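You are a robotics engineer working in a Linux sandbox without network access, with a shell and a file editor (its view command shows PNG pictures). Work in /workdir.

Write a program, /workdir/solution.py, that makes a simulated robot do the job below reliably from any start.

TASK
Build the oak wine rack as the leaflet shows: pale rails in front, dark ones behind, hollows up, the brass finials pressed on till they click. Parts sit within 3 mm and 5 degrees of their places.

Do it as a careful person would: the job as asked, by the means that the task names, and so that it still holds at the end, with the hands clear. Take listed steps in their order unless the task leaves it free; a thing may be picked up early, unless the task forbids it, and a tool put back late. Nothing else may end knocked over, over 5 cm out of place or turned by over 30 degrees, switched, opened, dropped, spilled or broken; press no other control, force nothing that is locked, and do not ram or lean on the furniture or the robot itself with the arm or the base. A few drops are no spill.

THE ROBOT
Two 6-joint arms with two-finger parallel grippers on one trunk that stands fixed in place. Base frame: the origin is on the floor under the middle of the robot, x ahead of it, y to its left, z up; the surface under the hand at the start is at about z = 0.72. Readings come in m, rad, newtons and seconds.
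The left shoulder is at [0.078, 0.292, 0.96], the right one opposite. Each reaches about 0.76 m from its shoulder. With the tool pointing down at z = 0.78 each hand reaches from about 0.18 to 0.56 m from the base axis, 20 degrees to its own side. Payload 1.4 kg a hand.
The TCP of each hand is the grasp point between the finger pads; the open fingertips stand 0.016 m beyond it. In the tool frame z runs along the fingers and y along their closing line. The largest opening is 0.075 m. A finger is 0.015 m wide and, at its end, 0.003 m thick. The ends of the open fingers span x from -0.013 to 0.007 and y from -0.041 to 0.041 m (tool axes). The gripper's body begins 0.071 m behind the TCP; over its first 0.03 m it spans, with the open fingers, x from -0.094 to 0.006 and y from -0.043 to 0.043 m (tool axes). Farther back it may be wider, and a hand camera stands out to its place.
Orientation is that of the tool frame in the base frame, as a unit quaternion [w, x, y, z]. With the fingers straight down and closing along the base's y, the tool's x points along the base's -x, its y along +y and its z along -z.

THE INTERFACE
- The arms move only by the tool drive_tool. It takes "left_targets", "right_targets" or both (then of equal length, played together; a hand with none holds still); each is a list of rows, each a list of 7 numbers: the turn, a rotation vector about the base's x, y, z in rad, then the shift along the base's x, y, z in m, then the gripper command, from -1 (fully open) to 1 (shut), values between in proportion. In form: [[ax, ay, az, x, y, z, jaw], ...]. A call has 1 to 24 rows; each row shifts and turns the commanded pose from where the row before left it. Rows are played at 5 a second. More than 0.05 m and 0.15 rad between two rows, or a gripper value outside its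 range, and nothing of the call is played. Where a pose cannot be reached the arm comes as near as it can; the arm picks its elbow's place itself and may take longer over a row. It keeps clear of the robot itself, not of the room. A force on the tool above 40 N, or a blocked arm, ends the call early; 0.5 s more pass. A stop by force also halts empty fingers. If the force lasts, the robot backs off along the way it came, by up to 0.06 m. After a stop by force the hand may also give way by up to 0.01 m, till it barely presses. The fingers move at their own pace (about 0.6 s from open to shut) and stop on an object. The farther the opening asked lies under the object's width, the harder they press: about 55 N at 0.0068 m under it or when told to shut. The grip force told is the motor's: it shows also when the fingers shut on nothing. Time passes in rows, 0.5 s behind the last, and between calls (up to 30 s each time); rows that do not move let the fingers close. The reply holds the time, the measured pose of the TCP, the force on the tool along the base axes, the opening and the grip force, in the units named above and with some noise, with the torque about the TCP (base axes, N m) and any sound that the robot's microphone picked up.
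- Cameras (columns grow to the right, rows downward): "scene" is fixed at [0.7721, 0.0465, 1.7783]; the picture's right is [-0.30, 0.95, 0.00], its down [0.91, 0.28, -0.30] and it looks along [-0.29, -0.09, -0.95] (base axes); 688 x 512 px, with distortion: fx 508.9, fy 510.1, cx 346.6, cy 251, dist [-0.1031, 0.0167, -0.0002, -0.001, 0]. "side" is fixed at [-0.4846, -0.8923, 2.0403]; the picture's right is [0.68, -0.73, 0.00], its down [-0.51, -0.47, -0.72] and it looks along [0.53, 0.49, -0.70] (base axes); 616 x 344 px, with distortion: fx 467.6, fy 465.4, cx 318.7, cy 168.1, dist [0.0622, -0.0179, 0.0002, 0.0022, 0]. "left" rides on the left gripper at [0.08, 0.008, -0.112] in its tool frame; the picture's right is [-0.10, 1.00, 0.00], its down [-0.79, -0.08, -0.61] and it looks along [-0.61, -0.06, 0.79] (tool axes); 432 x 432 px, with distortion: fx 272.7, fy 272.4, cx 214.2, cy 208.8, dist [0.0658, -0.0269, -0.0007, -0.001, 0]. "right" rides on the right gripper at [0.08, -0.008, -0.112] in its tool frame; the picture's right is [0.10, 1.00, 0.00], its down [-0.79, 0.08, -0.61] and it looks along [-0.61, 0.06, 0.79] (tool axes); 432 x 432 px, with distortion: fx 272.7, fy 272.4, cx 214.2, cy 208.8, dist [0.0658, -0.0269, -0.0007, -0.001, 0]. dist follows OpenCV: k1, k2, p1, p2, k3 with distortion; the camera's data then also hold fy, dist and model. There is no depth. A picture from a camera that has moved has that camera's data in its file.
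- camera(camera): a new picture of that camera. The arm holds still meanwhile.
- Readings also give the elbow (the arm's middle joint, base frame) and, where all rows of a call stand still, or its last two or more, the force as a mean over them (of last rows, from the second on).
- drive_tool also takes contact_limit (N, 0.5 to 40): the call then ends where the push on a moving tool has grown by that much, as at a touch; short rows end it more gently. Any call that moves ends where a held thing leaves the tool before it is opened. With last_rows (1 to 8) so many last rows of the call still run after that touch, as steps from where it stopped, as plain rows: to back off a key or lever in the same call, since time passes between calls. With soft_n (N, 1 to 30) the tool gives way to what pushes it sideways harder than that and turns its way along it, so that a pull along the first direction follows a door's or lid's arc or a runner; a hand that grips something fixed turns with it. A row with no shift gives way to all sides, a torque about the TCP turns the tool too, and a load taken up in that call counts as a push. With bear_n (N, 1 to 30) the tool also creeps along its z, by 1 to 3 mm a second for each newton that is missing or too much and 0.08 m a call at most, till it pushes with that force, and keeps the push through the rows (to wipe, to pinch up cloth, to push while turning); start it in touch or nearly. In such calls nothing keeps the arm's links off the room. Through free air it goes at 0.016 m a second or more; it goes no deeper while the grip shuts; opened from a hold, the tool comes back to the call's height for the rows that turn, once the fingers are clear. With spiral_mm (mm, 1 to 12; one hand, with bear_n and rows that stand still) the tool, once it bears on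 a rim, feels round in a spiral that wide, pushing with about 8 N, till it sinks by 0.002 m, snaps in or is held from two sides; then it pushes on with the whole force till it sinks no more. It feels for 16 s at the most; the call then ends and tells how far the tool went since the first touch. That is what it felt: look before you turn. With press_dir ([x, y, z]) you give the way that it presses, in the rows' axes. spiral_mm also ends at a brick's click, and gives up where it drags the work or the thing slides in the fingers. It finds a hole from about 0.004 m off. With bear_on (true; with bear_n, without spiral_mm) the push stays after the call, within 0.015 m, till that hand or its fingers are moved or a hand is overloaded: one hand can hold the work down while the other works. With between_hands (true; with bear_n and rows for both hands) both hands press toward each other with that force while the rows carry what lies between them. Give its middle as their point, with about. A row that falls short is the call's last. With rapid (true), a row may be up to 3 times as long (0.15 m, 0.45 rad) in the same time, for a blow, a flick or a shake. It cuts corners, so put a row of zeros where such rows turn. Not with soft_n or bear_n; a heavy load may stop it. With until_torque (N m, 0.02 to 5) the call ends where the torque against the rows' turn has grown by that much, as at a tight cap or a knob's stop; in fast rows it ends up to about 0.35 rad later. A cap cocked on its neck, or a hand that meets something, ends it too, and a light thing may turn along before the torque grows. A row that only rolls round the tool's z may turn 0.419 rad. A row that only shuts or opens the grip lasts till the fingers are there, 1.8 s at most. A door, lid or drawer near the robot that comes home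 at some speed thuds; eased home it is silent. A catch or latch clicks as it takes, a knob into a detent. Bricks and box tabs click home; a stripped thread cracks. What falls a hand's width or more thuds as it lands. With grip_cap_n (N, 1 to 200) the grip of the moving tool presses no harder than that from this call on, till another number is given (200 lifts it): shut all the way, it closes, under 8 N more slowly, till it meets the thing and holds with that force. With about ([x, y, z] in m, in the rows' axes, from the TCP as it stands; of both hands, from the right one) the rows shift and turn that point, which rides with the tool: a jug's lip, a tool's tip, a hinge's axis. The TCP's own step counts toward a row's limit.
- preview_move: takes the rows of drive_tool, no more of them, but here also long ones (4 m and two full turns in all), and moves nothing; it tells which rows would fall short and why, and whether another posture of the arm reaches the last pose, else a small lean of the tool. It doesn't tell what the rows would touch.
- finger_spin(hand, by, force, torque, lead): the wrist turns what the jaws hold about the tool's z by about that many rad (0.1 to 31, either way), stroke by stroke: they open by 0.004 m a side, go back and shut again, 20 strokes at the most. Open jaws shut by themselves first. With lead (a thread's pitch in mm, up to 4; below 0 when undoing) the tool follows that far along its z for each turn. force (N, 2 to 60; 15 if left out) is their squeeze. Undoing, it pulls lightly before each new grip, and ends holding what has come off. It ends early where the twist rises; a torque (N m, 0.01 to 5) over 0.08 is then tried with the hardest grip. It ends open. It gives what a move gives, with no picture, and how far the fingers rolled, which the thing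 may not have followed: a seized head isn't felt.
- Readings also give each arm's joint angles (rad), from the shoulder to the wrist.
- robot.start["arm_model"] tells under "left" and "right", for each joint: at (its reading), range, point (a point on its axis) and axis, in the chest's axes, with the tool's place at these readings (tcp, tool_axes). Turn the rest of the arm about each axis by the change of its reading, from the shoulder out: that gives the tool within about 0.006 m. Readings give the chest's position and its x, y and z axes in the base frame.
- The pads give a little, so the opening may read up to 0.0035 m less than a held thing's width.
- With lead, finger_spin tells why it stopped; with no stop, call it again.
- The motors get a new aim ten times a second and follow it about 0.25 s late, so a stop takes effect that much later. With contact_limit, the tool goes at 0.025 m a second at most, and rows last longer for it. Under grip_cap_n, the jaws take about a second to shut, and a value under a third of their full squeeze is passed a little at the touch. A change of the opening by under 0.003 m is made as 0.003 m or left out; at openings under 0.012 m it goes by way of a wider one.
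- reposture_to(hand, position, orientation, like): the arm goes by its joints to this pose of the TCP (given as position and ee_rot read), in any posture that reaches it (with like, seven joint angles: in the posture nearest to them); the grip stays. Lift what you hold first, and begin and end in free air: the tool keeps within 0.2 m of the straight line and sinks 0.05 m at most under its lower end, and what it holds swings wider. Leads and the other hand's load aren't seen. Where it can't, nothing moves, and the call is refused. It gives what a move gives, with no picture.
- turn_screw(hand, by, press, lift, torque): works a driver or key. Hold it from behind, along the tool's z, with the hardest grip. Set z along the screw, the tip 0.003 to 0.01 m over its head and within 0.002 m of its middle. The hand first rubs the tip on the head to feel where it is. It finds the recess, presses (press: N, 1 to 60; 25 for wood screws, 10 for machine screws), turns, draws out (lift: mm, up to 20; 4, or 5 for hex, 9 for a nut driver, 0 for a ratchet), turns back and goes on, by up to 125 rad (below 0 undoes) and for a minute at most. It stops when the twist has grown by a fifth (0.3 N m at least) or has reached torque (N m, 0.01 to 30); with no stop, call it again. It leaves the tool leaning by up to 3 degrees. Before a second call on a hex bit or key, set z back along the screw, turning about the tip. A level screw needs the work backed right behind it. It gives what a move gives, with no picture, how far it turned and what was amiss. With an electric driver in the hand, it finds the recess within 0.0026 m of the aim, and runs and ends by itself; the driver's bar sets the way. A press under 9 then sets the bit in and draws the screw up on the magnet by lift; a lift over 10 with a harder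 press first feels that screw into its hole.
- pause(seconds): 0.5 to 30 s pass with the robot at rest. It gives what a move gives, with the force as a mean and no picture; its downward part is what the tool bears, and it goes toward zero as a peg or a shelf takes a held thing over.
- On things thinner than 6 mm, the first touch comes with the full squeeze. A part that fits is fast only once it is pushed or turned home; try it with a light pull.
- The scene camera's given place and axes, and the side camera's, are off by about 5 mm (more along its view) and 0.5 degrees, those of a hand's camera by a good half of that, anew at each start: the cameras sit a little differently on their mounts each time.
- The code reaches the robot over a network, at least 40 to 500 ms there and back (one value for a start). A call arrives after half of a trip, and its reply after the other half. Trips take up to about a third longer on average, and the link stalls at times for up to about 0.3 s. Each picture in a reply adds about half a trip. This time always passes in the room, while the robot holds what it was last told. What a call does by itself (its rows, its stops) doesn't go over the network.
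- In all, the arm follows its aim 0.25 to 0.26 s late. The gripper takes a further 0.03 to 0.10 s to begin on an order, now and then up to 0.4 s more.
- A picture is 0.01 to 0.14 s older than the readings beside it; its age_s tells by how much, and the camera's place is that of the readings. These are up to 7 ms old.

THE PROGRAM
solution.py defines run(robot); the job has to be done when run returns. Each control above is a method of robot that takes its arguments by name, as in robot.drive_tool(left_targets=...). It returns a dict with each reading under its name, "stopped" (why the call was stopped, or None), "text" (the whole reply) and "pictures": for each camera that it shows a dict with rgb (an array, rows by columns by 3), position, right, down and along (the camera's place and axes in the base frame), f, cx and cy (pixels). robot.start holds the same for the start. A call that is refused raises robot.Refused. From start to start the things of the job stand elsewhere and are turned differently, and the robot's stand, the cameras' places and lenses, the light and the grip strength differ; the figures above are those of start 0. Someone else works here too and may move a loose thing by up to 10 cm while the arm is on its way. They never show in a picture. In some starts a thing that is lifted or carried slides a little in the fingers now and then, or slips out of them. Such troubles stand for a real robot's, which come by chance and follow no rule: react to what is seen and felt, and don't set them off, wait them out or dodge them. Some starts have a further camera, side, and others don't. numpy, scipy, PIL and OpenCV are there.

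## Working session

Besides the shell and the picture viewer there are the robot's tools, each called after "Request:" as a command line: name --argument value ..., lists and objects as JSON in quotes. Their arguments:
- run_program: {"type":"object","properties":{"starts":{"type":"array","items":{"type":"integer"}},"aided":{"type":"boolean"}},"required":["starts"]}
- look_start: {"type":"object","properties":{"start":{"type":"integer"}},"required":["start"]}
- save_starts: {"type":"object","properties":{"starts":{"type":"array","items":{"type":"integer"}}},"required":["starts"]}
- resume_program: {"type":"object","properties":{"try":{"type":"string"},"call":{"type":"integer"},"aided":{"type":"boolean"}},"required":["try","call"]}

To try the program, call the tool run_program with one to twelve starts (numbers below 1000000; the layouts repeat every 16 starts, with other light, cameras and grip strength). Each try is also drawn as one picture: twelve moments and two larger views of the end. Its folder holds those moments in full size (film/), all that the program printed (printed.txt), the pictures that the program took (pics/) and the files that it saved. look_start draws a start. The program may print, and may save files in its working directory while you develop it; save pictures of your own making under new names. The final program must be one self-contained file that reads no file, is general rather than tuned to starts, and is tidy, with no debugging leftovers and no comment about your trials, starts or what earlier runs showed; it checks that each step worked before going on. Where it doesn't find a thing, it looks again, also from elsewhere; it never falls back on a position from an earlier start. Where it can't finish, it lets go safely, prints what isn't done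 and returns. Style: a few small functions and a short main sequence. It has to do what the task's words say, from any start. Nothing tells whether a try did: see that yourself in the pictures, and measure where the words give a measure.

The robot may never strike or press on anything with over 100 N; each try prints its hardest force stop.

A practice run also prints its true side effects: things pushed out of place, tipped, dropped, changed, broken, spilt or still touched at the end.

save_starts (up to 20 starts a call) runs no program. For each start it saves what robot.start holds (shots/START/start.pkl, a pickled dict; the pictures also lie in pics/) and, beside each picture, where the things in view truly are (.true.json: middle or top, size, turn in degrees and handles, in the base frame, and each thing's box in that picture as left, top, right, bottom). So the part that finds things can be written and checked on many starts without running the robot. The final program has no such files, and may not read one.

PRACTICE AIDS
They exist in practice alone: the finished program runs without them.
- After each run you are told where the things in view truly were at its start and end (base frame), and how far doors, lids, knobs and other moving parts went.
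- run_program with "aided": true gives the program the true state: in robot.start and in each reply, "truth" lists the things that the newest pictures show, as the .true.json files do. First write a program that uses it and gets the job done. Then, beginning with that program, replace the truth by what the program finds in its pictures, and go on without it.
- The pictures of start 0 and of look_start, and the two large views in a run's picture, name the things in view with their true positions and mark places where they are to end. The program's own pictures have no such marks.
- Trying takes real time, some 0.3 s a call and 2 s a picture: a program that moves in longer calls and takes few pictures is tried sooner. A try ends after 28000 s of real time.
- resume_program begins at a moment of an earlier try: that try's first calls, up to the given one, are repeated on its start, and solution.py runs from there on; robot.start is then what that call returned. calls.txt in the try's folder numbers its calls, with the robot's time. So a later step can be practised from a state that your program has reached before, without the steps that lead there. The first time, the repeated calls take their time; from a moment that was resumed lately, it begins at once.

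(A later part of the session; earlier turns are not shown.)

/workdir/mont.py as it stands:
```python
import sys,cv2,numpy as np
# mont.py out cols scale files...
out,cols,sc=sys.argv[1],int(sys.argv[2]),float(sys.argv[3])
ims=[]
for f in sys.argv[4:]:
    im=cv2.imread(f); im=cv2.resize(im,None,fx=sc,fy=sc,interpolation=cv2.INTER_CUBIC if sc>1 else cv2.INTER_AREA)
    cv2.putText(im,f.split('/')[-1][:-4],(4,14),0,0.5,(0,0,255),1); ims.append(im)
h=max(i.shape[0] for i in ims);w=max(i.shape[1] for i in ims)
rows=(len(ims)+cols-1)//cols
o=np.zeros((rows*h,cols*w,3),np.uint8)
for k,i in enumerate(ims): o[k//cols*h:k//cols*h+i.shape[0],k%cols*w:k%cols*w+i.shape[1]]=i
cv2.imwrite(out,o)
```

Request:
run_program --starts '[300,301,302,303,304,305,306,307,308,309]'

```text
start 300: the program ran to its end; ended at 1661 s after 850 calls; force stops 0; side effects: none; picture: runs/026_start300/film.png
truly, at the start (base frame, m): pale neck rail middle [0.45, 0.24, 0.75], turned 0.0 degrees; dark bottle rail middle [0.45, -0.12, 0.75], turned 0.0 degrees; turned post middle [0.55, 0.412, 0.793], turned -90.0 degrees; turned post middle [0.488, 0.412, 0.793], turned -90.0 degrees; turned post middle [0.426, 0.412, 0.793], turned -90.0 degrees; turned post middle [0.364, 0.412, 0.793], turned -90.0 degrees; pale neck rail middle [0.45, 0.296, 0.75], turned 0.0 degrees; dark bottle rail middle [0.45, -0.176, 0.75], turned 0.0 degrees; turned post middle [0.55, -0.292, 0.793], turned -90.0 degrees; turned post middle [0.488, -0.292, 0.793], turned -90.0 degrees; turned post middle [0.426, -0.292, 0.793], turned -90.0 degrees; turned post middle [0.364, -0.292, 0.793], turned -90.0 degrees; pale neck rail middle [0.45, 0.352, 0.75], turned 0.0 degrees; dark bottle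 rail middle [0.45, -0.232, 0.75], turned 0.0 degrees; side tie middle [0.307, 0.17, 0.751], turned 0.0 degrees; side tie middle [0.307, -0.05, 0.751], turned 0.0 degrees
truly, at the end (base frame, m): pale neck rail middle [0.39, 0.06, 0.766], turned -90.0 degrees; dark bottle rail middle [0.55, 0.06, 0.766], turned -90.0 degrees; turned post middle [0.55, 0.17, 0.833], turned -121.0 degrees; turned post middle [0.55, 0.17, 0.925], turned -123.0 degrees; turned post middle [0.39, 0.17, 0.925], turned -120.0 degrees; turned post middle [0.39, 0.17, 0.833], turned -123.0 degrees; pale neck rail middle [0.39, 0.06, 0.858], turned -90.0 degrees; dark bottle rail middle [0.551, 0.06, 0.858], turned -90.0 degrees; turned post middle [0.55, -0.05, 0.833], turned -91.0 degrees; turned post middle [0.55, -0.05, 0.925], turned -61.0 degrees; turned post middle [0.39, -0.051, 0.925], turned -44.0 degrees; turned post middle [0.39, -0.051, 0.833], turned -78.0 degrees; pale neck rail middle [0.39, 0.059, 0.95], turned -90.0 degrees; dark bottle rail middle [0.55, 0.06, 0.95], turned 90.0 degrees; side tie middle [0.47, 0.17, 0.966], turned 90.0 degrees; side tie middle [0.47, -0.05, 0.966], turned -90.0 degrees
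The rack is built.

start 301: the program ran to its end; ended at 1871 s after 952 calls; force stops 1, the hardest at 40 N; side effects: none; picture: runs/026_start301/film.png
truly, at the start (base frame, m): pale neck rail middle [0.5, 0.24, 0.75], turned 0.0 degrees; dark bottle rail middle [0.5, -0.12, 0.75], turned 0.0 degrees; turned post middle [0.6, 0.412, 0.793], turned -90.0 degrees; turned post middle [0.538, 0.412, 0.793], turned -90.0 degrees; turned post middle [0.476, 0.412, 0.793], turned -90.0 degrees; turned post middle [0.414, 0.412, 0.793], turned -90.0 degrees; pale neck rail middle [0.5, 0.296, 0.75], turned 0.0 degrees; dark bottle rail middle [0.5, -0.176, 0.75], turned 0.0 degrees; turned post middle [0.6, -0.292, 0.793], turned -90.0 degrees; turned post middle [0.538, -0.292, 0.793], turned -90.0 degrees; turned post middle [0.476, -0.292, 0.793], turned -90.0 degrees; turned post middle [0.414, -0.292, 0.793], turned -90.0 degrees; pale neck rail middle [0.5, 0.352, 0.75], turned 0.0 degrees; dark bottle rail middle [0.5, -0.232, 0.75], turned 0.0 degrees; side tie middle [0.357, 0.17, 0.751], turned 0.0 degrees; side tie middle [0.357, -0.05, 0.751], turned 0.0 degrees
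truly, at the end (base frame, m): pale neck rail middle [0.439, 0.06, 0.766], turned -90.0 degrees; dark bottle rail middle [0.601, 0.06, 0.858], turned -90.0 degrees; turned post middle [0.6, 0.171, 0.833], turned -119.0 degrees; turned post middle [0.6, 0.171, 0.925], turned -4.0 degrees; turned post middle [0.439, 0.17, 0.925], turned -115.0 degrees; turned post middle [0.44, 0.17, 0.833], turned -119.0 degrees; pale neck rail middle [0.44, 0.06, 0.858], turned -90.0 degrees; dark bottle rail middle [0.6, 0.06, 0.766], turned -90.0 degrees; turned post middle [0.6, -0.049, 0.925], turned -30.0 degrees; turned post middle [0.6, -0.049, 0.833], turned 15.0 degrees; turned post middle [0.44, -0.05, 0.925], turned -60.0 degrees; turned post middle [0.44, -0.05, 0.833], turned -59.0 degrees; pale neck rail middle [0.44, 0.06, 0.95], turned -90.0 degrees; dark bottle rail middle [0.6, 0.061, 0.95], turned 90.0 degrees; side tie middle [0.519, 0.17, 0.966], turned 91.0 degrees; side tie middle [0.52, -0.049, 0.966], turned -90.0 degrees
dark rail, tier 1: the dark rail is not seen where it should be
dark rail, tier 1: the dark rail does not go over its pegs
post, tier 2: stopped in row 14 (left hand): the held thing left the tool; the commanded pose is now the measured one
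finial, tier 3: stopped in row 5 (left hand): the held thing left the tool; the commanded pose is now the measured one
finial, tier 3: stopped in row 18 (left hand): the held thing left the tool; the commanded pose is now the measured one
The rack is built.

start 302: the program ran to its end; ended at 2014 s after 946 calls; force stops 0; side effects: none; picture: runs/026_start302/film.png
truly, at the start (base frame, m): pale neck rail middle [0.4, 0.19, 0.75], turned 0.0 degrees; dark bottle rail middle [0.4, -0.17, 0.75], turned 0.0 degrees; turned post middle [0.5, 0.362, 0.793], turned -90.0 degrees; turned post middle [0.438, 0.362, 0.793], turned -90.0 degrees; turned post middle [0.376, 0.362, 0.793], turned -90.0 degrees; turned post middle [0.314, 0.362, 0.793], turned -90.0 degrees; pale neck rail middle [0.4, 0.246, 0.75], turned 0.0 degrees; dark bottle rail middle [0.4, -0.226, 0.75], turned 0.0 degrees; turned post middle [0.5, -0.342, 0.793], turned -90.0 degrees; turned post middle [0.438, -0.342, 0.793], turned -90.0 degrees; turned post middle [0.376, -0.342, 0.793], turned -90.0 degrees; turned post middle [0.314, -0.342, 0.793], turned -90.0 degrees; pale neck rail middle [0.4, 0.302, 0.75], turned 0.0 degrees; dark bottle rail middle [0.4, -0.282, 0.75], turned 0.0 degrees; side tie middle [0.257, 0.12, 0.751], turned 0.0 degrees; side tie middle [0.257, -0.1, 0.751], turned 0.0 degrees
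truly, at the end (base frame, m): pale neck rail middle [0.34, 0.01, 0.766], turned -90.0 degrees; dark bottle rail middle [0.5, 0.01, 0.766], turned 90.0 degrees; turned post middle [0.5, 0.12, 0.833], turned -123.0 degrees; turned post middle [0.5, 0.119, 0.925], turned -119.0 degrees; turned post middle [0.339, 0.12, 0.925], turned -128.0 degrees; turned post middle [0.34, 0.12, 0.833], turned -135.0 degrees; pale neck rail middle [0.34, 0.01, 0.858], turned -90.0 degrees; dark bottle rail middle [0.5, 0.01, 0.858], turned 90.0 degrees; turned post middle [0.5, -0.1, 0.833], turned -45.0 degrees; turned post middle [0.5, -0.1, 0.925], turned -60.0 degrees; turned post middle [0.34, -0.1, 0.833], turned -46.0 degrees; turned post middle [0.34, -0.1, 0.925], turned -44.0 degrees; pale neck rail middle [0.34, 0.01, 0.95], turned -90.0 degrees; dark bottle rail middle [0.5, 0.01, 0.95], turned 90.0 degrees; side tie middle [0.419, 0.119, 0.966], turned 90.0 degrees; side tie middle [0.42, -0.1, 0.966], turned -90.0 degrees
dark rail, tier 3: stopped in row 12 (right hand): the held thing left the tool; the commanded pose is now the measured one
tie, tier 3: stopped in row 4 (left hand): the held thing left the tool; the commanded pose is now the measured one
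finial, tier 3: stopped in row 9 (right hand): the held thing left the tool; the commanded pose is now the measured one
finial, tier 3: stopped in row 6 (right hand): the held thing left the tool; the commanded pose is now the measured one
finial, tier 3: stopped in row 8 (left hand): the held thing left the tool; the commanded pose is now the measured one
finial, tier 3: right hand out of reach, approached as far as the arm can
finial, tier 3: right hand out of reach, approached as far as the arm can
finial, tier 3: right hand out of reach, approached as far as the arm can
finial, tier 3: right hand out of reach, approached as far as the arm can
The rack is built.

start 303: the program ran to its end; ended at 2209 s after 1140 calls; force stops 0; side effects: none; picture: runs/026_start303/film.png
truly, at the start (base frame, m): pale neck rail middle [0.45, 0.14, 0.75], turned 0.0 degrees; dark bottle rail middle [0.45, -0.22, 0.75], turned 0.0 degrees; turned post middle [0.55, 0.312, 0.793], turned -90.0 degrees; turned post middle [0.488, 0.312, 0.793], turned -90.0 degrees; turned post middle [0.426, 0.312, 0.793], turned -90.0 degrees; turned post middle [0.364, 0.312, 0.793], turned -90.0 degrees; pale neck rail middle [0.45, 0.196, 0.75], turned 0.0 degrees; dark bottle rail middle [0.45, -0.276, 0.75], turned 0.0 degrees; turned post middle [0.55, -0.392, 0.793], turned -90.0 degrees; turned post middle [0.488, -0.392, 0.793], turned -90.0 degrees; turned post middle [0.426, -0.392, 0.793], turned -90.0 degrees; turned post middle [0.364, -0.392, 0.793], turned -90.0 degrees; pale neck rail middle [0.45, 0.252, 0.75], turned 0.0 degrees; dark bottle rail middle [0.45, -0.332, 0.75], turned 0.0 degrees; side tie middle [0.307, 0.07, 0.751], turned 0.0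 degrees; side tie middle [0.307, -0.15, 0.751], turned 0.0 degrees
truly, at the end (base frame, m): pale neck rail middle [0.39, -0.04, 0.766], turned -90.0 degrees; dark bottle rail middle [0.55, -0.04, 0.766], turned 90.0 degrees; turned post middle [0.55, 0.07, 0.833], turned -151.0 degrees; turned post middle [0.55, 0.071, 0.925], turned -119.0 degrees; turned post middle [0.39, 0.069, 0.925], turned -120.0 degrees; turned post middle [0.39, 0.069, 0.833], turned -120.0 degrees; pale neck rail middle [0.39, -0.04, 0.858], turned -90.0 degrees; dark bottle rail middle [0.55, -0.04, 0.858], turned 90.0 degrees; turned post middle [0.55, -0.15, 0.833], turned -63.0 degrees; turned post middle [0.551, -0.149, 0.925], turned -57.0 degrees; turned post middle [0.39, -0.15, 0.925], turned -44.0 degrees; turned post middle [0.39, -0.15, 0.833], turned -45.0 degrees; pale neck rail middle [0.391, -0.041, 0.95], turned -90.0 degrees; dark bottle rail middle [0.55, -0.039, 0.95], turned 90.0 degrees; side tie middle [0.47, 0.07, 0.966], turned 91.0 degrees; side tie middle [0.47, -0.15, 0.966], turned -90.0 degrees
finial, tier 3: the right arm is held back
finial, tier 3: the finial is not seen where it should be
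finial, tier 3: the finial does not go over its pegs
finial, tier 3: the finial does not go over its pegs
finial, tier 3: the finial does not go over its pegs
finial, tier 3: stopped in row 5 (right hand): the held thing left the tool; the commanded pose is now the measured one
The rack is built.

start 304: the program ran to its end; ended at 1418 s after 821 calls; force stops 0; side effects: none; picture: runs/026_start304/film.png
truly, at the start (base frame, m): pale neck rail middle [0.45, 0.09, 0.75], turned 0.0 degrees; dark bottle rail middle [0.45, -0.27, 0.75], turned 0.0 degrees; turned post middle [0.55, 0.262, 0.793], turned -90.0 degrees; turned post middle [0.488, 0.262, 0.793], turned -90.0 degrees; turned post middle [0.426, 0.262, 0.793], turned -90.0 degrees; turned post middle [0.364, 0.262, 0.793], turned -90.0 degrees; pale neck rail middle [0.45, 0.146, 0.75], turned 0.0 degrees; dark bottle rail middle [0.45, -0.326, 0.75], turned 0.0 degrees; turned post middle [0.55, -0.442, 0.793], turned -90.0 degrees; turned post middle [0.488, -0.442, 0.793], turned -90.0 degrees; turned post middle [0.426, -0.442, 0.793], turned -90.0 degrees; turned post middle [0.364, -0.442, 0.793], turned -90.0 degrees; pale neck rail middle [0.45, 0.202, 0.75], turned 0.0 degrees; dark bottle rail middle [0.45, -0.382, 0.75], turned 0.0 degrees; side tie middle [0.307, 0.02, 0.751], turned 0.0 degrees; side tie middle [0.307, -0.2, 0.751], turned 0.0 degrees
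truly, at the end (base frame, m): pale neck rail middle [0.39, -0.09, 0.766], turned -90.0 degrees; dark bottle rail middle [0.55, -0.091, 0.766], turned 90.0 degrees; turned post middle [0.55, 0.02, 0.833], turned -89.0 degrees; turned post middle [0.55, 0.019, 0.925], turned -119.0 degrees; turned post middle [0.39, 0.02, 0.925], turned -107.0 degrees; turned post middle [0.39, 0.02, 0.833], turned -104.0 degrees; pale neck rail middle [0.39, -0.09, 0.858], turned -90.0 degrees; dark bottle rail middle [0.55, -0.091, 0.858], turned 90.0 degrees; turned post middle [0.55, -0.2, 0.833], turned -56.0 degrees; turned post middle [0.55, -0.2, 0.925], turned -59.0 degrees; turned post middle [0.389, -0.2, 0.925], turned -60.0 degrees; turned post middle [0.39, -0.2, 0.833], turned -49.0 degrees; pale neck rail middle [0.39, -0.09, 0.95], turned -90.0 degrees; dark bottle rail middle [0.55, -0.09, 0.95], turned 90.0 degrees; side tie middle [0.47, 0.02, 0.966], turned 90.0 degrees; side tie middle [0.47, -0.2, 0.966], turned -90.0 degrees
The rack is built.

start 305: the program ran to its end; ended at 1573 s after 878 calls; force stops 0; side effects: none; picture: runs/026_start305/film.png
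truly, at the start (base frame, m): pale neck rail middle [0.5, 0.14, 0.75], turned 0.0 degrees; dark bottle rail middle [0.5, -0.22, 0.75], turned 0.0 degrees; turned post middle [0.6, 0.312, 0.793], turned -90.0 degrees; turned post middle [0.538, 0.312, 0.793], turned -90.0 degrees; turned post middle [0.476, 0.312, 0.793], turned -90.0 degrees; turned post middle [0.414, 0.312, 0.793], turned -90.0 degrees; pale neck rail middle [0.5, 0.196, 0.75], turned 0.0 degrees; dark bottle rail middle [0.5, -0.276, 0.75], turned 0.0 degrees; turned post middle [0.6, -0.392, 0.793], turned -90.0 degrees; turned post middle [0.538, -0.392, 0.793], turned -90.0 degrees; turned post middle [0.476, -0.392, 0.793], turned -90.0 degrees; turned post middle [0.414, -0.392, 0.793], turned -90.0 degrees; pale neck rail middle [0.5, 0.252, 0.75], turned 0.0 degrees; dark bottle rail middle [0.5, -0.332, 0.75], turned 0.0 degrees; side tie middle [0.357, 0.07, 0.751], turned 0.0 degrees; side tie middle [0.357, -0.15, 0.751], turned 0.0 degrees
truly, at the end (base frame, m): pale neck rail middle [0.44, -0.039, 0.766], turned -90.0 degrees; dark bottle rail middle [0.6, -0.04, 0.766], turned 90.0 degrees; turned post middle [0.6, 0.07, 0.925], turned -134.0 degrees; turned post middle [0.6, 0.07, 0.833], turned 180.0 degrees; turned post middle [0.44, 0.069, 0.925], turned -120.0 degrees; turned post middle [0.44, 0.07, 0.833], turned -124.0 degrees; pale neck rail middle [0.44, -0.04, 0.858], turned -90.0 degrees; dark bottle rail middle [0.6, -0.04, 0.858], turned 90.0 degrees; turned post middle [0.6, -0.15, 0.833], turned -44.0 degrees; turned post middle [0.6, -0.15, 0.925], turned -74.0 degrees; turned post middle [0.44, -0.15, 0.925], turned -60.0 degrees; turned post middle [0.44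, -0.15, 0.833], turned -56.0 degrees; pale neck rail middle [0.439, -0.04, 0.95], turned -90.0 degrees; dark bottle rail middle [0.6, -0.04, 0.95], turned 90.0 degrees; side tie middle [0.519, 0.07, 0.966], turned 90.0 degrees; side tie middle [0.52, -0.15, 0.966], turned -90.0 degrees
finial, tier 3: left hand out of reach, approached as far as the arm can
The rack is built.

start 306: the program ran to its end; ended at 2318 s after 1120 calls; force stops 0; side effects: wine rack finial2 is still touched; picture: runs/026_start306/film.png
truly, at the start (base frame, m): pale neck rail middle [0.55, 0.19, 0.75], turned 0.0 degrees; dark bottle rail middle [0.55, -0.17, 0.75], turned 0.0 degrees; turned post middle [0.65, 0.362, 0.793], turned -90.0 degrees; turned post middle [0.588, 0.362, 0.793], turned -90.0 degrees; turned post middle [0.526, 0.362, 0.793], turned -90.0 degrees; turned post middle [0.464, 0.362, 0.793], turned -90.0 degrees; pale neck rail middle [0.55, 0.246, 0.75], turned 0.0 degrees; dark bottle rail middle [0.55, -0.226, 0.75], turned 0.0 degrees; turned post middle [0.65, -0.342, 0.793], turned -90.0 degrees; turned post middle [0.588, -0.342, 0.793], turned -90.0 degrees; turned post middle [0.526, -0.342, 0.793], turned -90.0 degrees; turned post middle [0.464, -0.342, 0.793], turned -90.0 degrees; pale neck rail middle [0.55, 0.302, 0.75], turned 0.0 degrees; dark bottle rail middle [0.55, -0.282, 0.75], turned 0.0 degrees; side tie middle [0.407, 0.12, 0.751], turned 0.0 degrees; side tie middle [0.407, -0.1, 0.751], turned 0.0 degrees
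truly, at the end (base frame, m): pale neck rail middle [0.49, 0.01, 0.766], turned -90.0 degrees; dark bottle rail middle [0.651, 0.01, 0.766], turned 90.0 degrees; turned post middle [0.65, 0.119, 0.925], turned -134.0 degrees; turned post middle [0.651, 0.119, 0.833], turned 180.0 degrees; turned post middle [0.49, 0.119, 0.925], turned -121.0 degrees; turned post middle [0.49, 0.119, 0.833], turned -121.0 degrees; pale neck rail middle [0.49, 0.009, 0.858], turned -90.0 degrees; dark bottle rail middle [0.651, 0.01, 0.858], turned 90.0 degrees; turned post middle [0.651, -0.1, 0.925], turned -44.0 degrees; turned post middle [0.651, -0.1, 0.833], turned 0.0 degrees; turned post middle [0.491, -0.101, 0.925], turned -58.0 degrees; turned post middle [0.49, -0.101, 0.833], turned -59.0 degrees; pale neck rail middle [0.491, 0.008, 0.95], turned -90.0 degrees; dark bottle rail middle [0.65, 0.01, 0.95], turned 90.0 degrees; side tie middle [0.57, 0.119, 0.966], turned 90.0 degrees; side tie middle [0.571, -0.101, 0.966], turned -90.0 degrees
finial, tier 3: the finial does not go over its pegs
finial, tier 3: the finial does not go over its pegs
finial, tier 3: the finial does not go over its pegs
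finial, tier 3: there is no room to put the finial down
finial, tier 3: there is no room to put the finial down
finial, tier 3: there is no room to put the finial down
finial, tier 3: there is no room to put the finial down
finial, tier 3: there is no room to put the finial down
finial, tier 3: there is no room to put the finial down
Not done: finial (tier 3)

start 307: the program ran to its end; ended at 1576 s after 866 calls; force stops 0; side effects: none; picture: runs/026_start307/film.png
truly, at the start (base frame, m): pale neck rail middle [0.5, 0.04, 0.75], turned 0.0 degrees; dark bottle rail middle [0.5, -0.32, 0.75], turned 0.0 degrees; turned post middle [0.6, 0.212, 0.793], turned -90.0 degrees; turned post middle [0.538, 0.212, 0.793], turned -90.0 degrees; turned post middle [0.476, 0.212, 0.793], turned -90.0 degrees; turned post middle [0.414, 0.212, 0.793], turned -90.0 degrees; pale neck rail middle [0.5, 0.096, 0.75], turned 0.0 degrees; dark bottle rail middle [0.5, -0.376, 0.75], turned 0.0 degrees; turned post middle [0.6, -0.492, 0.793], turned -90.0 degrees; turned post middle [0.538, -0.492, 0.793], turned -90.0 degrees; turned post middle [0.476, -0.492, 0.793], turned -90.0 degrees; turned post middle [0.414, -0.492, 0.793], turned -90.0 degrees; pale neck rail middle [0.5, 0.152, 0.75], turned 0.0 degrees; dark bottle rail middle [0.5, -0.432, 0.75], turned 0.0 degrees; side tie middle [0.357, -0.03, 0.751], turned 0.0 degrees; side tie middle [0.357, -0.25, 0.751], turned 0.0 degrees
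truly, at the end (base frame, m): pale neck rail middle [0.439, -0.14, 0.766], turned -90.0 degrees; dark bottle rail middle [0.6, -0.14, 0.766], turned 90.0 degrees; turned post middle [0.6, -0.03, 0.833], turned -45.0 degrees; turned post middle [0.6, -0.031, 0.925], turned -45.0 degrees; turned post middle [0.44, -0.031, 0.925], turned -120.0 degrees; turned post middle [0.44, -0.03, 0.833], turned -120.0 degrees; pale neck rail middle [0.44, -0.14, 0.858], turned -90.0 degrees; dark bottle rail middle [0.6, -0.14, 0.858], turned 90.0 degrees; turned post middle [0.6, -0.25, 0.925], turned -58.0 degrees; turned post middle [0.6, -0.25, 0.833], turned -59.0 degrees; turned post middle [0.44, -0.25, 0.925], turned -59.0 degrees; turned post middle [0.44, -0.25, 0.833], turned -46.0 degrees; pale neck rail middle [0.44, -0.14, 0.95], turned -90.0 degrees; dark bottle rail middle [0.6, -0.14, 0.95], turned 90.0 degrees; side tie middle [0.52, -0.031, 0.966], turned 90.0 degrees; side tie middle [0.52, -0.25, 0.966], turned -90.0 degrees
finial, tier 3: the right arm is held back
The rack is built.

start 308: the program ran to its end; ended at 1581 s after 864 calls; force stops 0; side effects: none; picture: runs/026_start308/film.png
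truly, at the start (base frame, m): pale neck rail middle [0.45, 0.09, 0.75], turned 0.0 degrees; dark bottle rail middle [0.45, -0.27, 0.75], turned 0.0 degrees; turned post middle [0.55, 0.262, 0.793], turned -90.0 degrees; turned post middle [0.488, 0.262, 0.793], turned -90.0 degrees; turned post middle [0.426, 0.262, 0.793], turned -90.0 degrees; turned post middle [0.364, 0.262, 0.793], turned -90.0 degrees; pale neck rail middle [0.45, 0.146, 0.75], turned 0.0 degrees; dark bottle rail middle [0.45, -0.326, 0.75], turned 0.0 degrees; turned post middle [0.55, -0.442, 0.793], turned -90.0 degrees; turned post middle [0.488, -0.442, 0.793], turned -90.0 degrees; turned post middle [0.426, -0.442, 0.793], turned -90.0 degrees; turned post middle [0.364, -0.442, 0.793], turned -90.0 degrees; pale neck rail middle [0.45, 0.202, 0.75], turned 0.0 degrees; dark bottle rail middle [0.45, -0.382, 0.75], turned 0.0 degrees; side tie middle [0.307, 0.02, 0.751], turned 0.0 degrees; side tie middle [0.307, -0.2, 0.751], turned 0.0 degrees
truly, at the end (base frame, m): pale neck rail middle [0.39, -0.091, 0.766], turned -90.0 degrees; dark bottle rail middle [0.55, -0.09, 0.766], turned 90.0 degrees; turned post middle [0.55, 0.02, 0.833], turned -87.0 degrees; turned post middle [0.55, 0.019, 0.925], turned -121.0 degrees; turned post middle [0.39, 0.02, 0.925], turned -102.0 degrees; turned post middle [0.39, 0.02, 0.833], turned -122.0 degrees; pale neck rail middle [0.39, -0.09, 0.858], turned -90.0 degrees; dark bottle rail middle [0.55, -0.09, 0.858], turned 90.0 degrees; turned post middle [0.55, -0.2, 0.833], turned -59.0 degrees; turned post middle [0.55, -0.201, 0.925], turned -55.0 degrees; turned post middle [0.39, -0.2, 0.925], turned -58.0 degrees; turned post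 middle [0.39, -0.2, 0.833], turned -58.0 degrees; pale neck rail middle [0.39, -0.09, 0.95], turned -90.0 degrees; dark bottle rail middle [0.55, -0.091, 0.95], turned 90.0 degrees; side tie middle [0.469, 0.02, 0.966], turned 90.0 degrees; side tie middle [0.47, -0.2, 0.966], turned -90.0 degrees
The rack is built.

start 309: the program ran to its end; ended at 1667 s after 809 calls; force stops 0; side effects: none; picture: runs/026_start309/film.png
truly, at the start (base frame, m): pale neck rail middle [0.45, 0.04, 0.75], turned 0.0 degrees; dark bottle rail middle [0.45, -0.32, 0.75], turned 0.0 degrees; turned post middle [0.55, 0.212, 0.793], turned -90.0 degrees; turned post middle [0.488, 0.212, 0.793], turned -90.0 degrees; turned post middle [0.426, 0.212, 0.793], turned -90.0 degrees; turned post middle [0.364, 0.212, 0.793], turned -90.0 degrees; pale neck rail middle [0.45, 0.096, 0.75], turned 0.0 degrees; dark bottle rail middle [0.45, -0.376, 0.75], turned 0.0 degrees; turned post middle [0.55, -0.492, 0.793], turned -90.0 degrees; turned post middle [0.488, -0.492, 0.793], turned -90.0 degrees; turned post middle [0.426, -0.492, 0.793], turned -90.0 degrees; turned post middle [0.364, -0.492, 0.793], turned -90.0 degrees; pale neck rail middle [0.45, 0.152, 0.75], turned 0.0 degrees; dark bottle rail middle [0.45, -0.432, 0.75], turned 0.0 degrees; side tie middle [0.307, -0.03, 0.751], turned 0.0 degrees; side tie middle [0.307, -0.25, 0.751], turned 0.0 degrees
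truly, at the end (base frame, m): pale neck rail middle [0.39, -0.14, 0.766], turned -90.0 degrees; dark bottle rail middle [0.55, -0.14, 0.766], turned -90.0 degrees; turned post middle [0.55, -0.031, 0.925], turned -91.0 degrees; turned post middle [0.55, -0.03, 0.833], turned -116.0 degrees; turned post middle [0.39, -0.031, 0.925], turned -121.0 degrees; turned post middle [0.39, -0.03, 0.833], turned -121.0 degrees; pale neck rail middle [0.391, -0.141, 0.858], turned -90.0 degrees; dark bottle rail middle [0.55, -0.141, 0.858], turned 90.0 degrees; turned post middle [0.55, -0.25, 0.925], turned -58.0 degrees; turned post middle [0.39, -0.25, 0.925], turned -59.0 degrees; turned post middle [0.39, -0.25, 0.833], turned -60.0 degrees; pale neck rail middle [0.39, -0.14, 0.95], turned -90.0 degrees; dark bottle rail middle [0.55, -0.14, 0.95], turned 90.0 degrees; side tie middle [0.47, -0.031, 0.966], turned 90.0 degrees; side tie middle [0.47, -0.25, 0.966], turned -90.0 degrees; brass finial middle [0.55, -0.031, 0.985], turned -152.0 degrees
The rack is built.
```

```bash
cd /workdir && ls runs/026_start306 runs/026_start306/film; ls runs/026_start306/pics | wc -l; ls runs/026_start306/pics | tail -4; tail -5 runs/026_start306/calls.txt | cut -c1-300; python3 -c "
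import cv2
print(cv2.imread('runs/026_start306/film.png').shape)"
```

```text
runs/026_start306:
calls.txt
film
film.png
pics
printed.txt
solution.py

runs/026_start306/film:
00_0s.png
01_133s.png
02_305s.png
03_602s.png
04_828s.png
05_1083s.png
06_1293s.png
07_1568s.png
08_1776s.png
09_2073s.png
10_2193s.png
11_2318s.png
826
994_left.json
994_left.png
995_right.json
995_right.png
1116 2260.1 s reposture_to
1117 2260.3 s camera
1118 2280.2 s reposture_to
1119 2298.5 s reposture_to
1120 2317.4 s reposture_to
(1000, 1280, 3)
```

View /workdir/runs/026_start306/film.png

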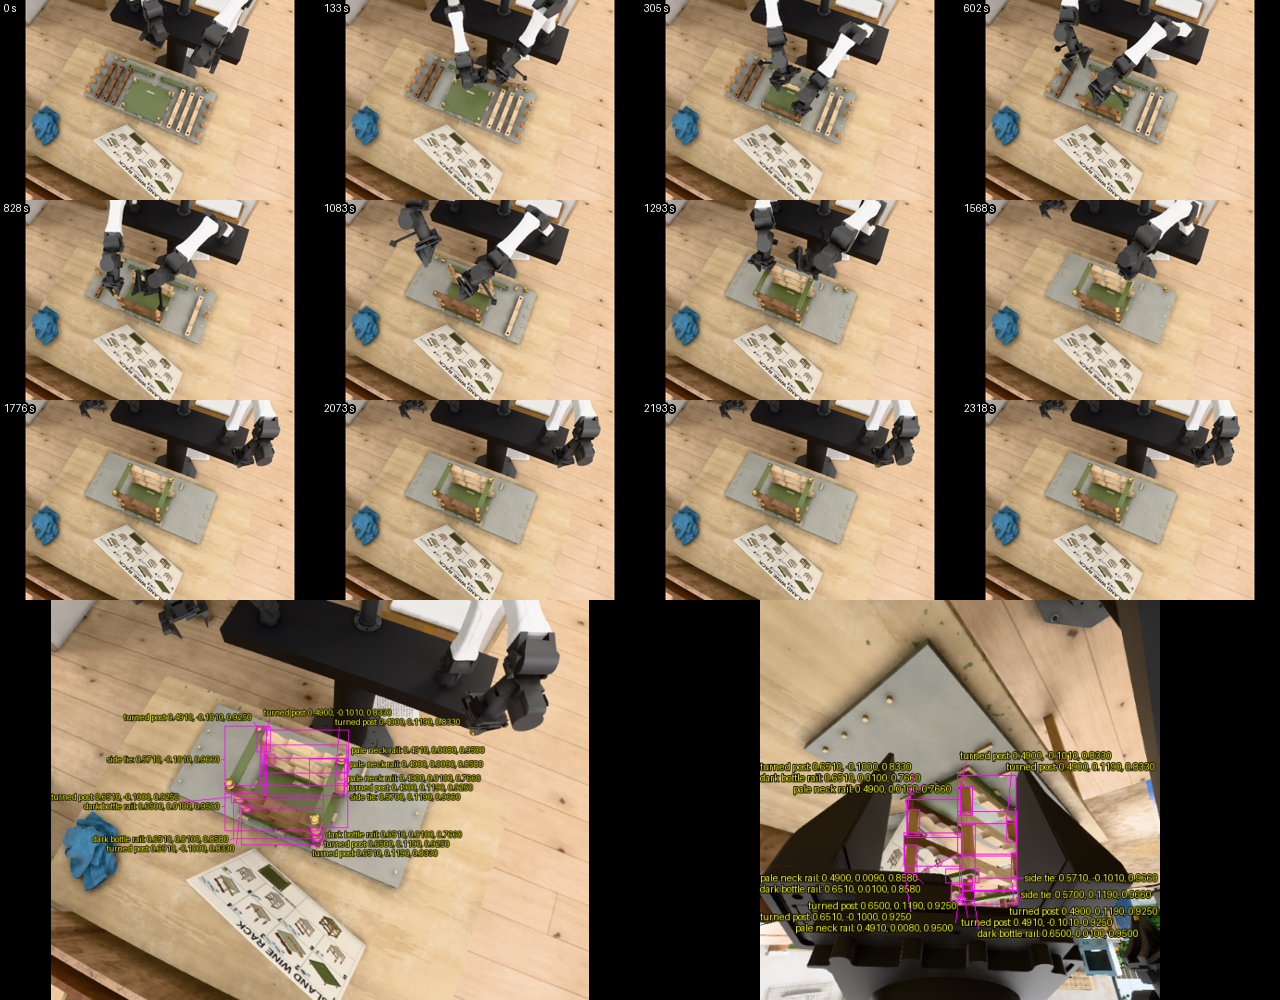

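```bash
cd /workdir && python3 - <<'E'
import glob,re,os
C={int(l.split()[0]):l.strip() for l in open('runs/026_start306/calls.txt') if l[0].isdigit()}
P=sorted(glob.glob('runs/026_start306/pics/*.png'),key=lambda p:int(os.path.basename(p).split('_')[0]))
print(' '.join('%s@%s'%(os.path.basename(p)[:-4],C.get(int(os.path.basename(p).split('_')[0]),'0 0').split()[1]) for p in P[-125:]))
E
```

```text
777_right@1509.3 779_right@1512.1 787_right@1532.4 792_right@1542.3 793_left@1542.8 795_right@1546.2 796_left@1546.5 798_right@1549.0 799_left@1550.5 802_right@1553.3 803_left@1555.4 806_right@1562.5 807_left@1565.5 811_right@1572.5 817_right@1583.0 818_scene@1583.3 822_left@1599.2 824_left@1602.3 830_left@1610.2 834_left@1634.9 835_right@1635.2 837_left@1640.9 838_right@1641.2 841_left@1647.7 842_right@1649.0 845_left@1653.2 846_right@1654.5 849_left@1659.9 850_right@1661.3 853_left@1665.4 859_left@1675.0 864_left@1683.5 865_scene@1684.8 869_left@1690.8 871_left@1693.5 876_left@1701.6 881_left@1709.9 882_right@1710.2 884_left@1715.2 885_right@1716.5 893_left@1729.0 894_right@1729.3 901_left@1737.7 902_right@1738.1 909_left@1752.9 910_right@1754.3 914_left@1759.8 915_right@1760.7 919_left@1776.5 920_right@1784.7 926_left@1802.2 927_right@1802.5 929_left@1807.8 930_right@1809.2 934_left@1812.6 935_right@1817.6 941_left@1824.0 942_right@1828.9 948_left@1838.7 949_right@1840.1 954_left@1845.2 955_right@1850.3 967_scene@1870.2 972_left@1876.2 973_right@1876.6 975_left@1883.3 976_right@1884.7 981_left@1893.7 982_right@1895.0 988_left@1902.3 989_right@1904.4 994_left@1911.2 995_right@1912.2 1001_left@1941.8 1002_right@1948.1 1007_left@1954.6 1008_right@1956.8 1013_left@1964.8 1014_right@1966.2 1021_left@1977.0 1022_right@1977.2 1028_left@1987.4 1029_right@1987.7 1033_left@1994.6 1034_right@1995.0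 1036_left@2001.0 1037_right@2002.3 1048_scene@2015.8 1052_left@2019.2 1053_right@2024.0 1055_left@2026.7 1056_right@2028.1 1058_left@2030.1 1059_right@2030.5 1065_left@2042.2 1066_right@2043.6 1071_left@2049.1 1072_right@2050.5 1078_left@2072.7 1079_right@2072.9 1082_left@2086.4 1083_right@2089.3 1088_left@2098.3 1089_right@2106.7 1095_left@2114.4 1096_right@2116.5 1100_left@2144.5 1101_right@2149.2 1107_left@2193.2 1108_right@2193.4 1117_left@2260.3 1118_right@2280.2 1129_scene@0 1132_left@0 1136_scene@0 1138_left@0 1140_left@0 1142_left@0 1147_left@0 1152_scene@0 1155_scene@0 1158_scene@0 1161_scene@0 1164_scene@0 1167_scene@0
```

```bash
cd /workdir/runs/026_start306/pics && python3 ../../../mont.py ../../../v/a.jpg 6 0.72 1001_left.png 1007_left.png 1013_left.png 1021_left.png 1028_left.png 1029_right.png 1033_left.png 1034_right.png 1036_left.png 1037_right.png 1052_left.png 1053_right.png 1058_left.png 1059_right.png 1078_left.png 1079_right.png 1107_left.png 1108_right.png 1117_left.png 1118_right.png 1132_left.png 1138_left.png 1142_left.png 1147_left.png; cd ..; grep -c . calls.txt; sed -n '1,3p' calls.txt
```

```text
1120
1 1.0 s reposture_to
2 2.0 s reposture_to
3 5.6 s drive_tool
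```

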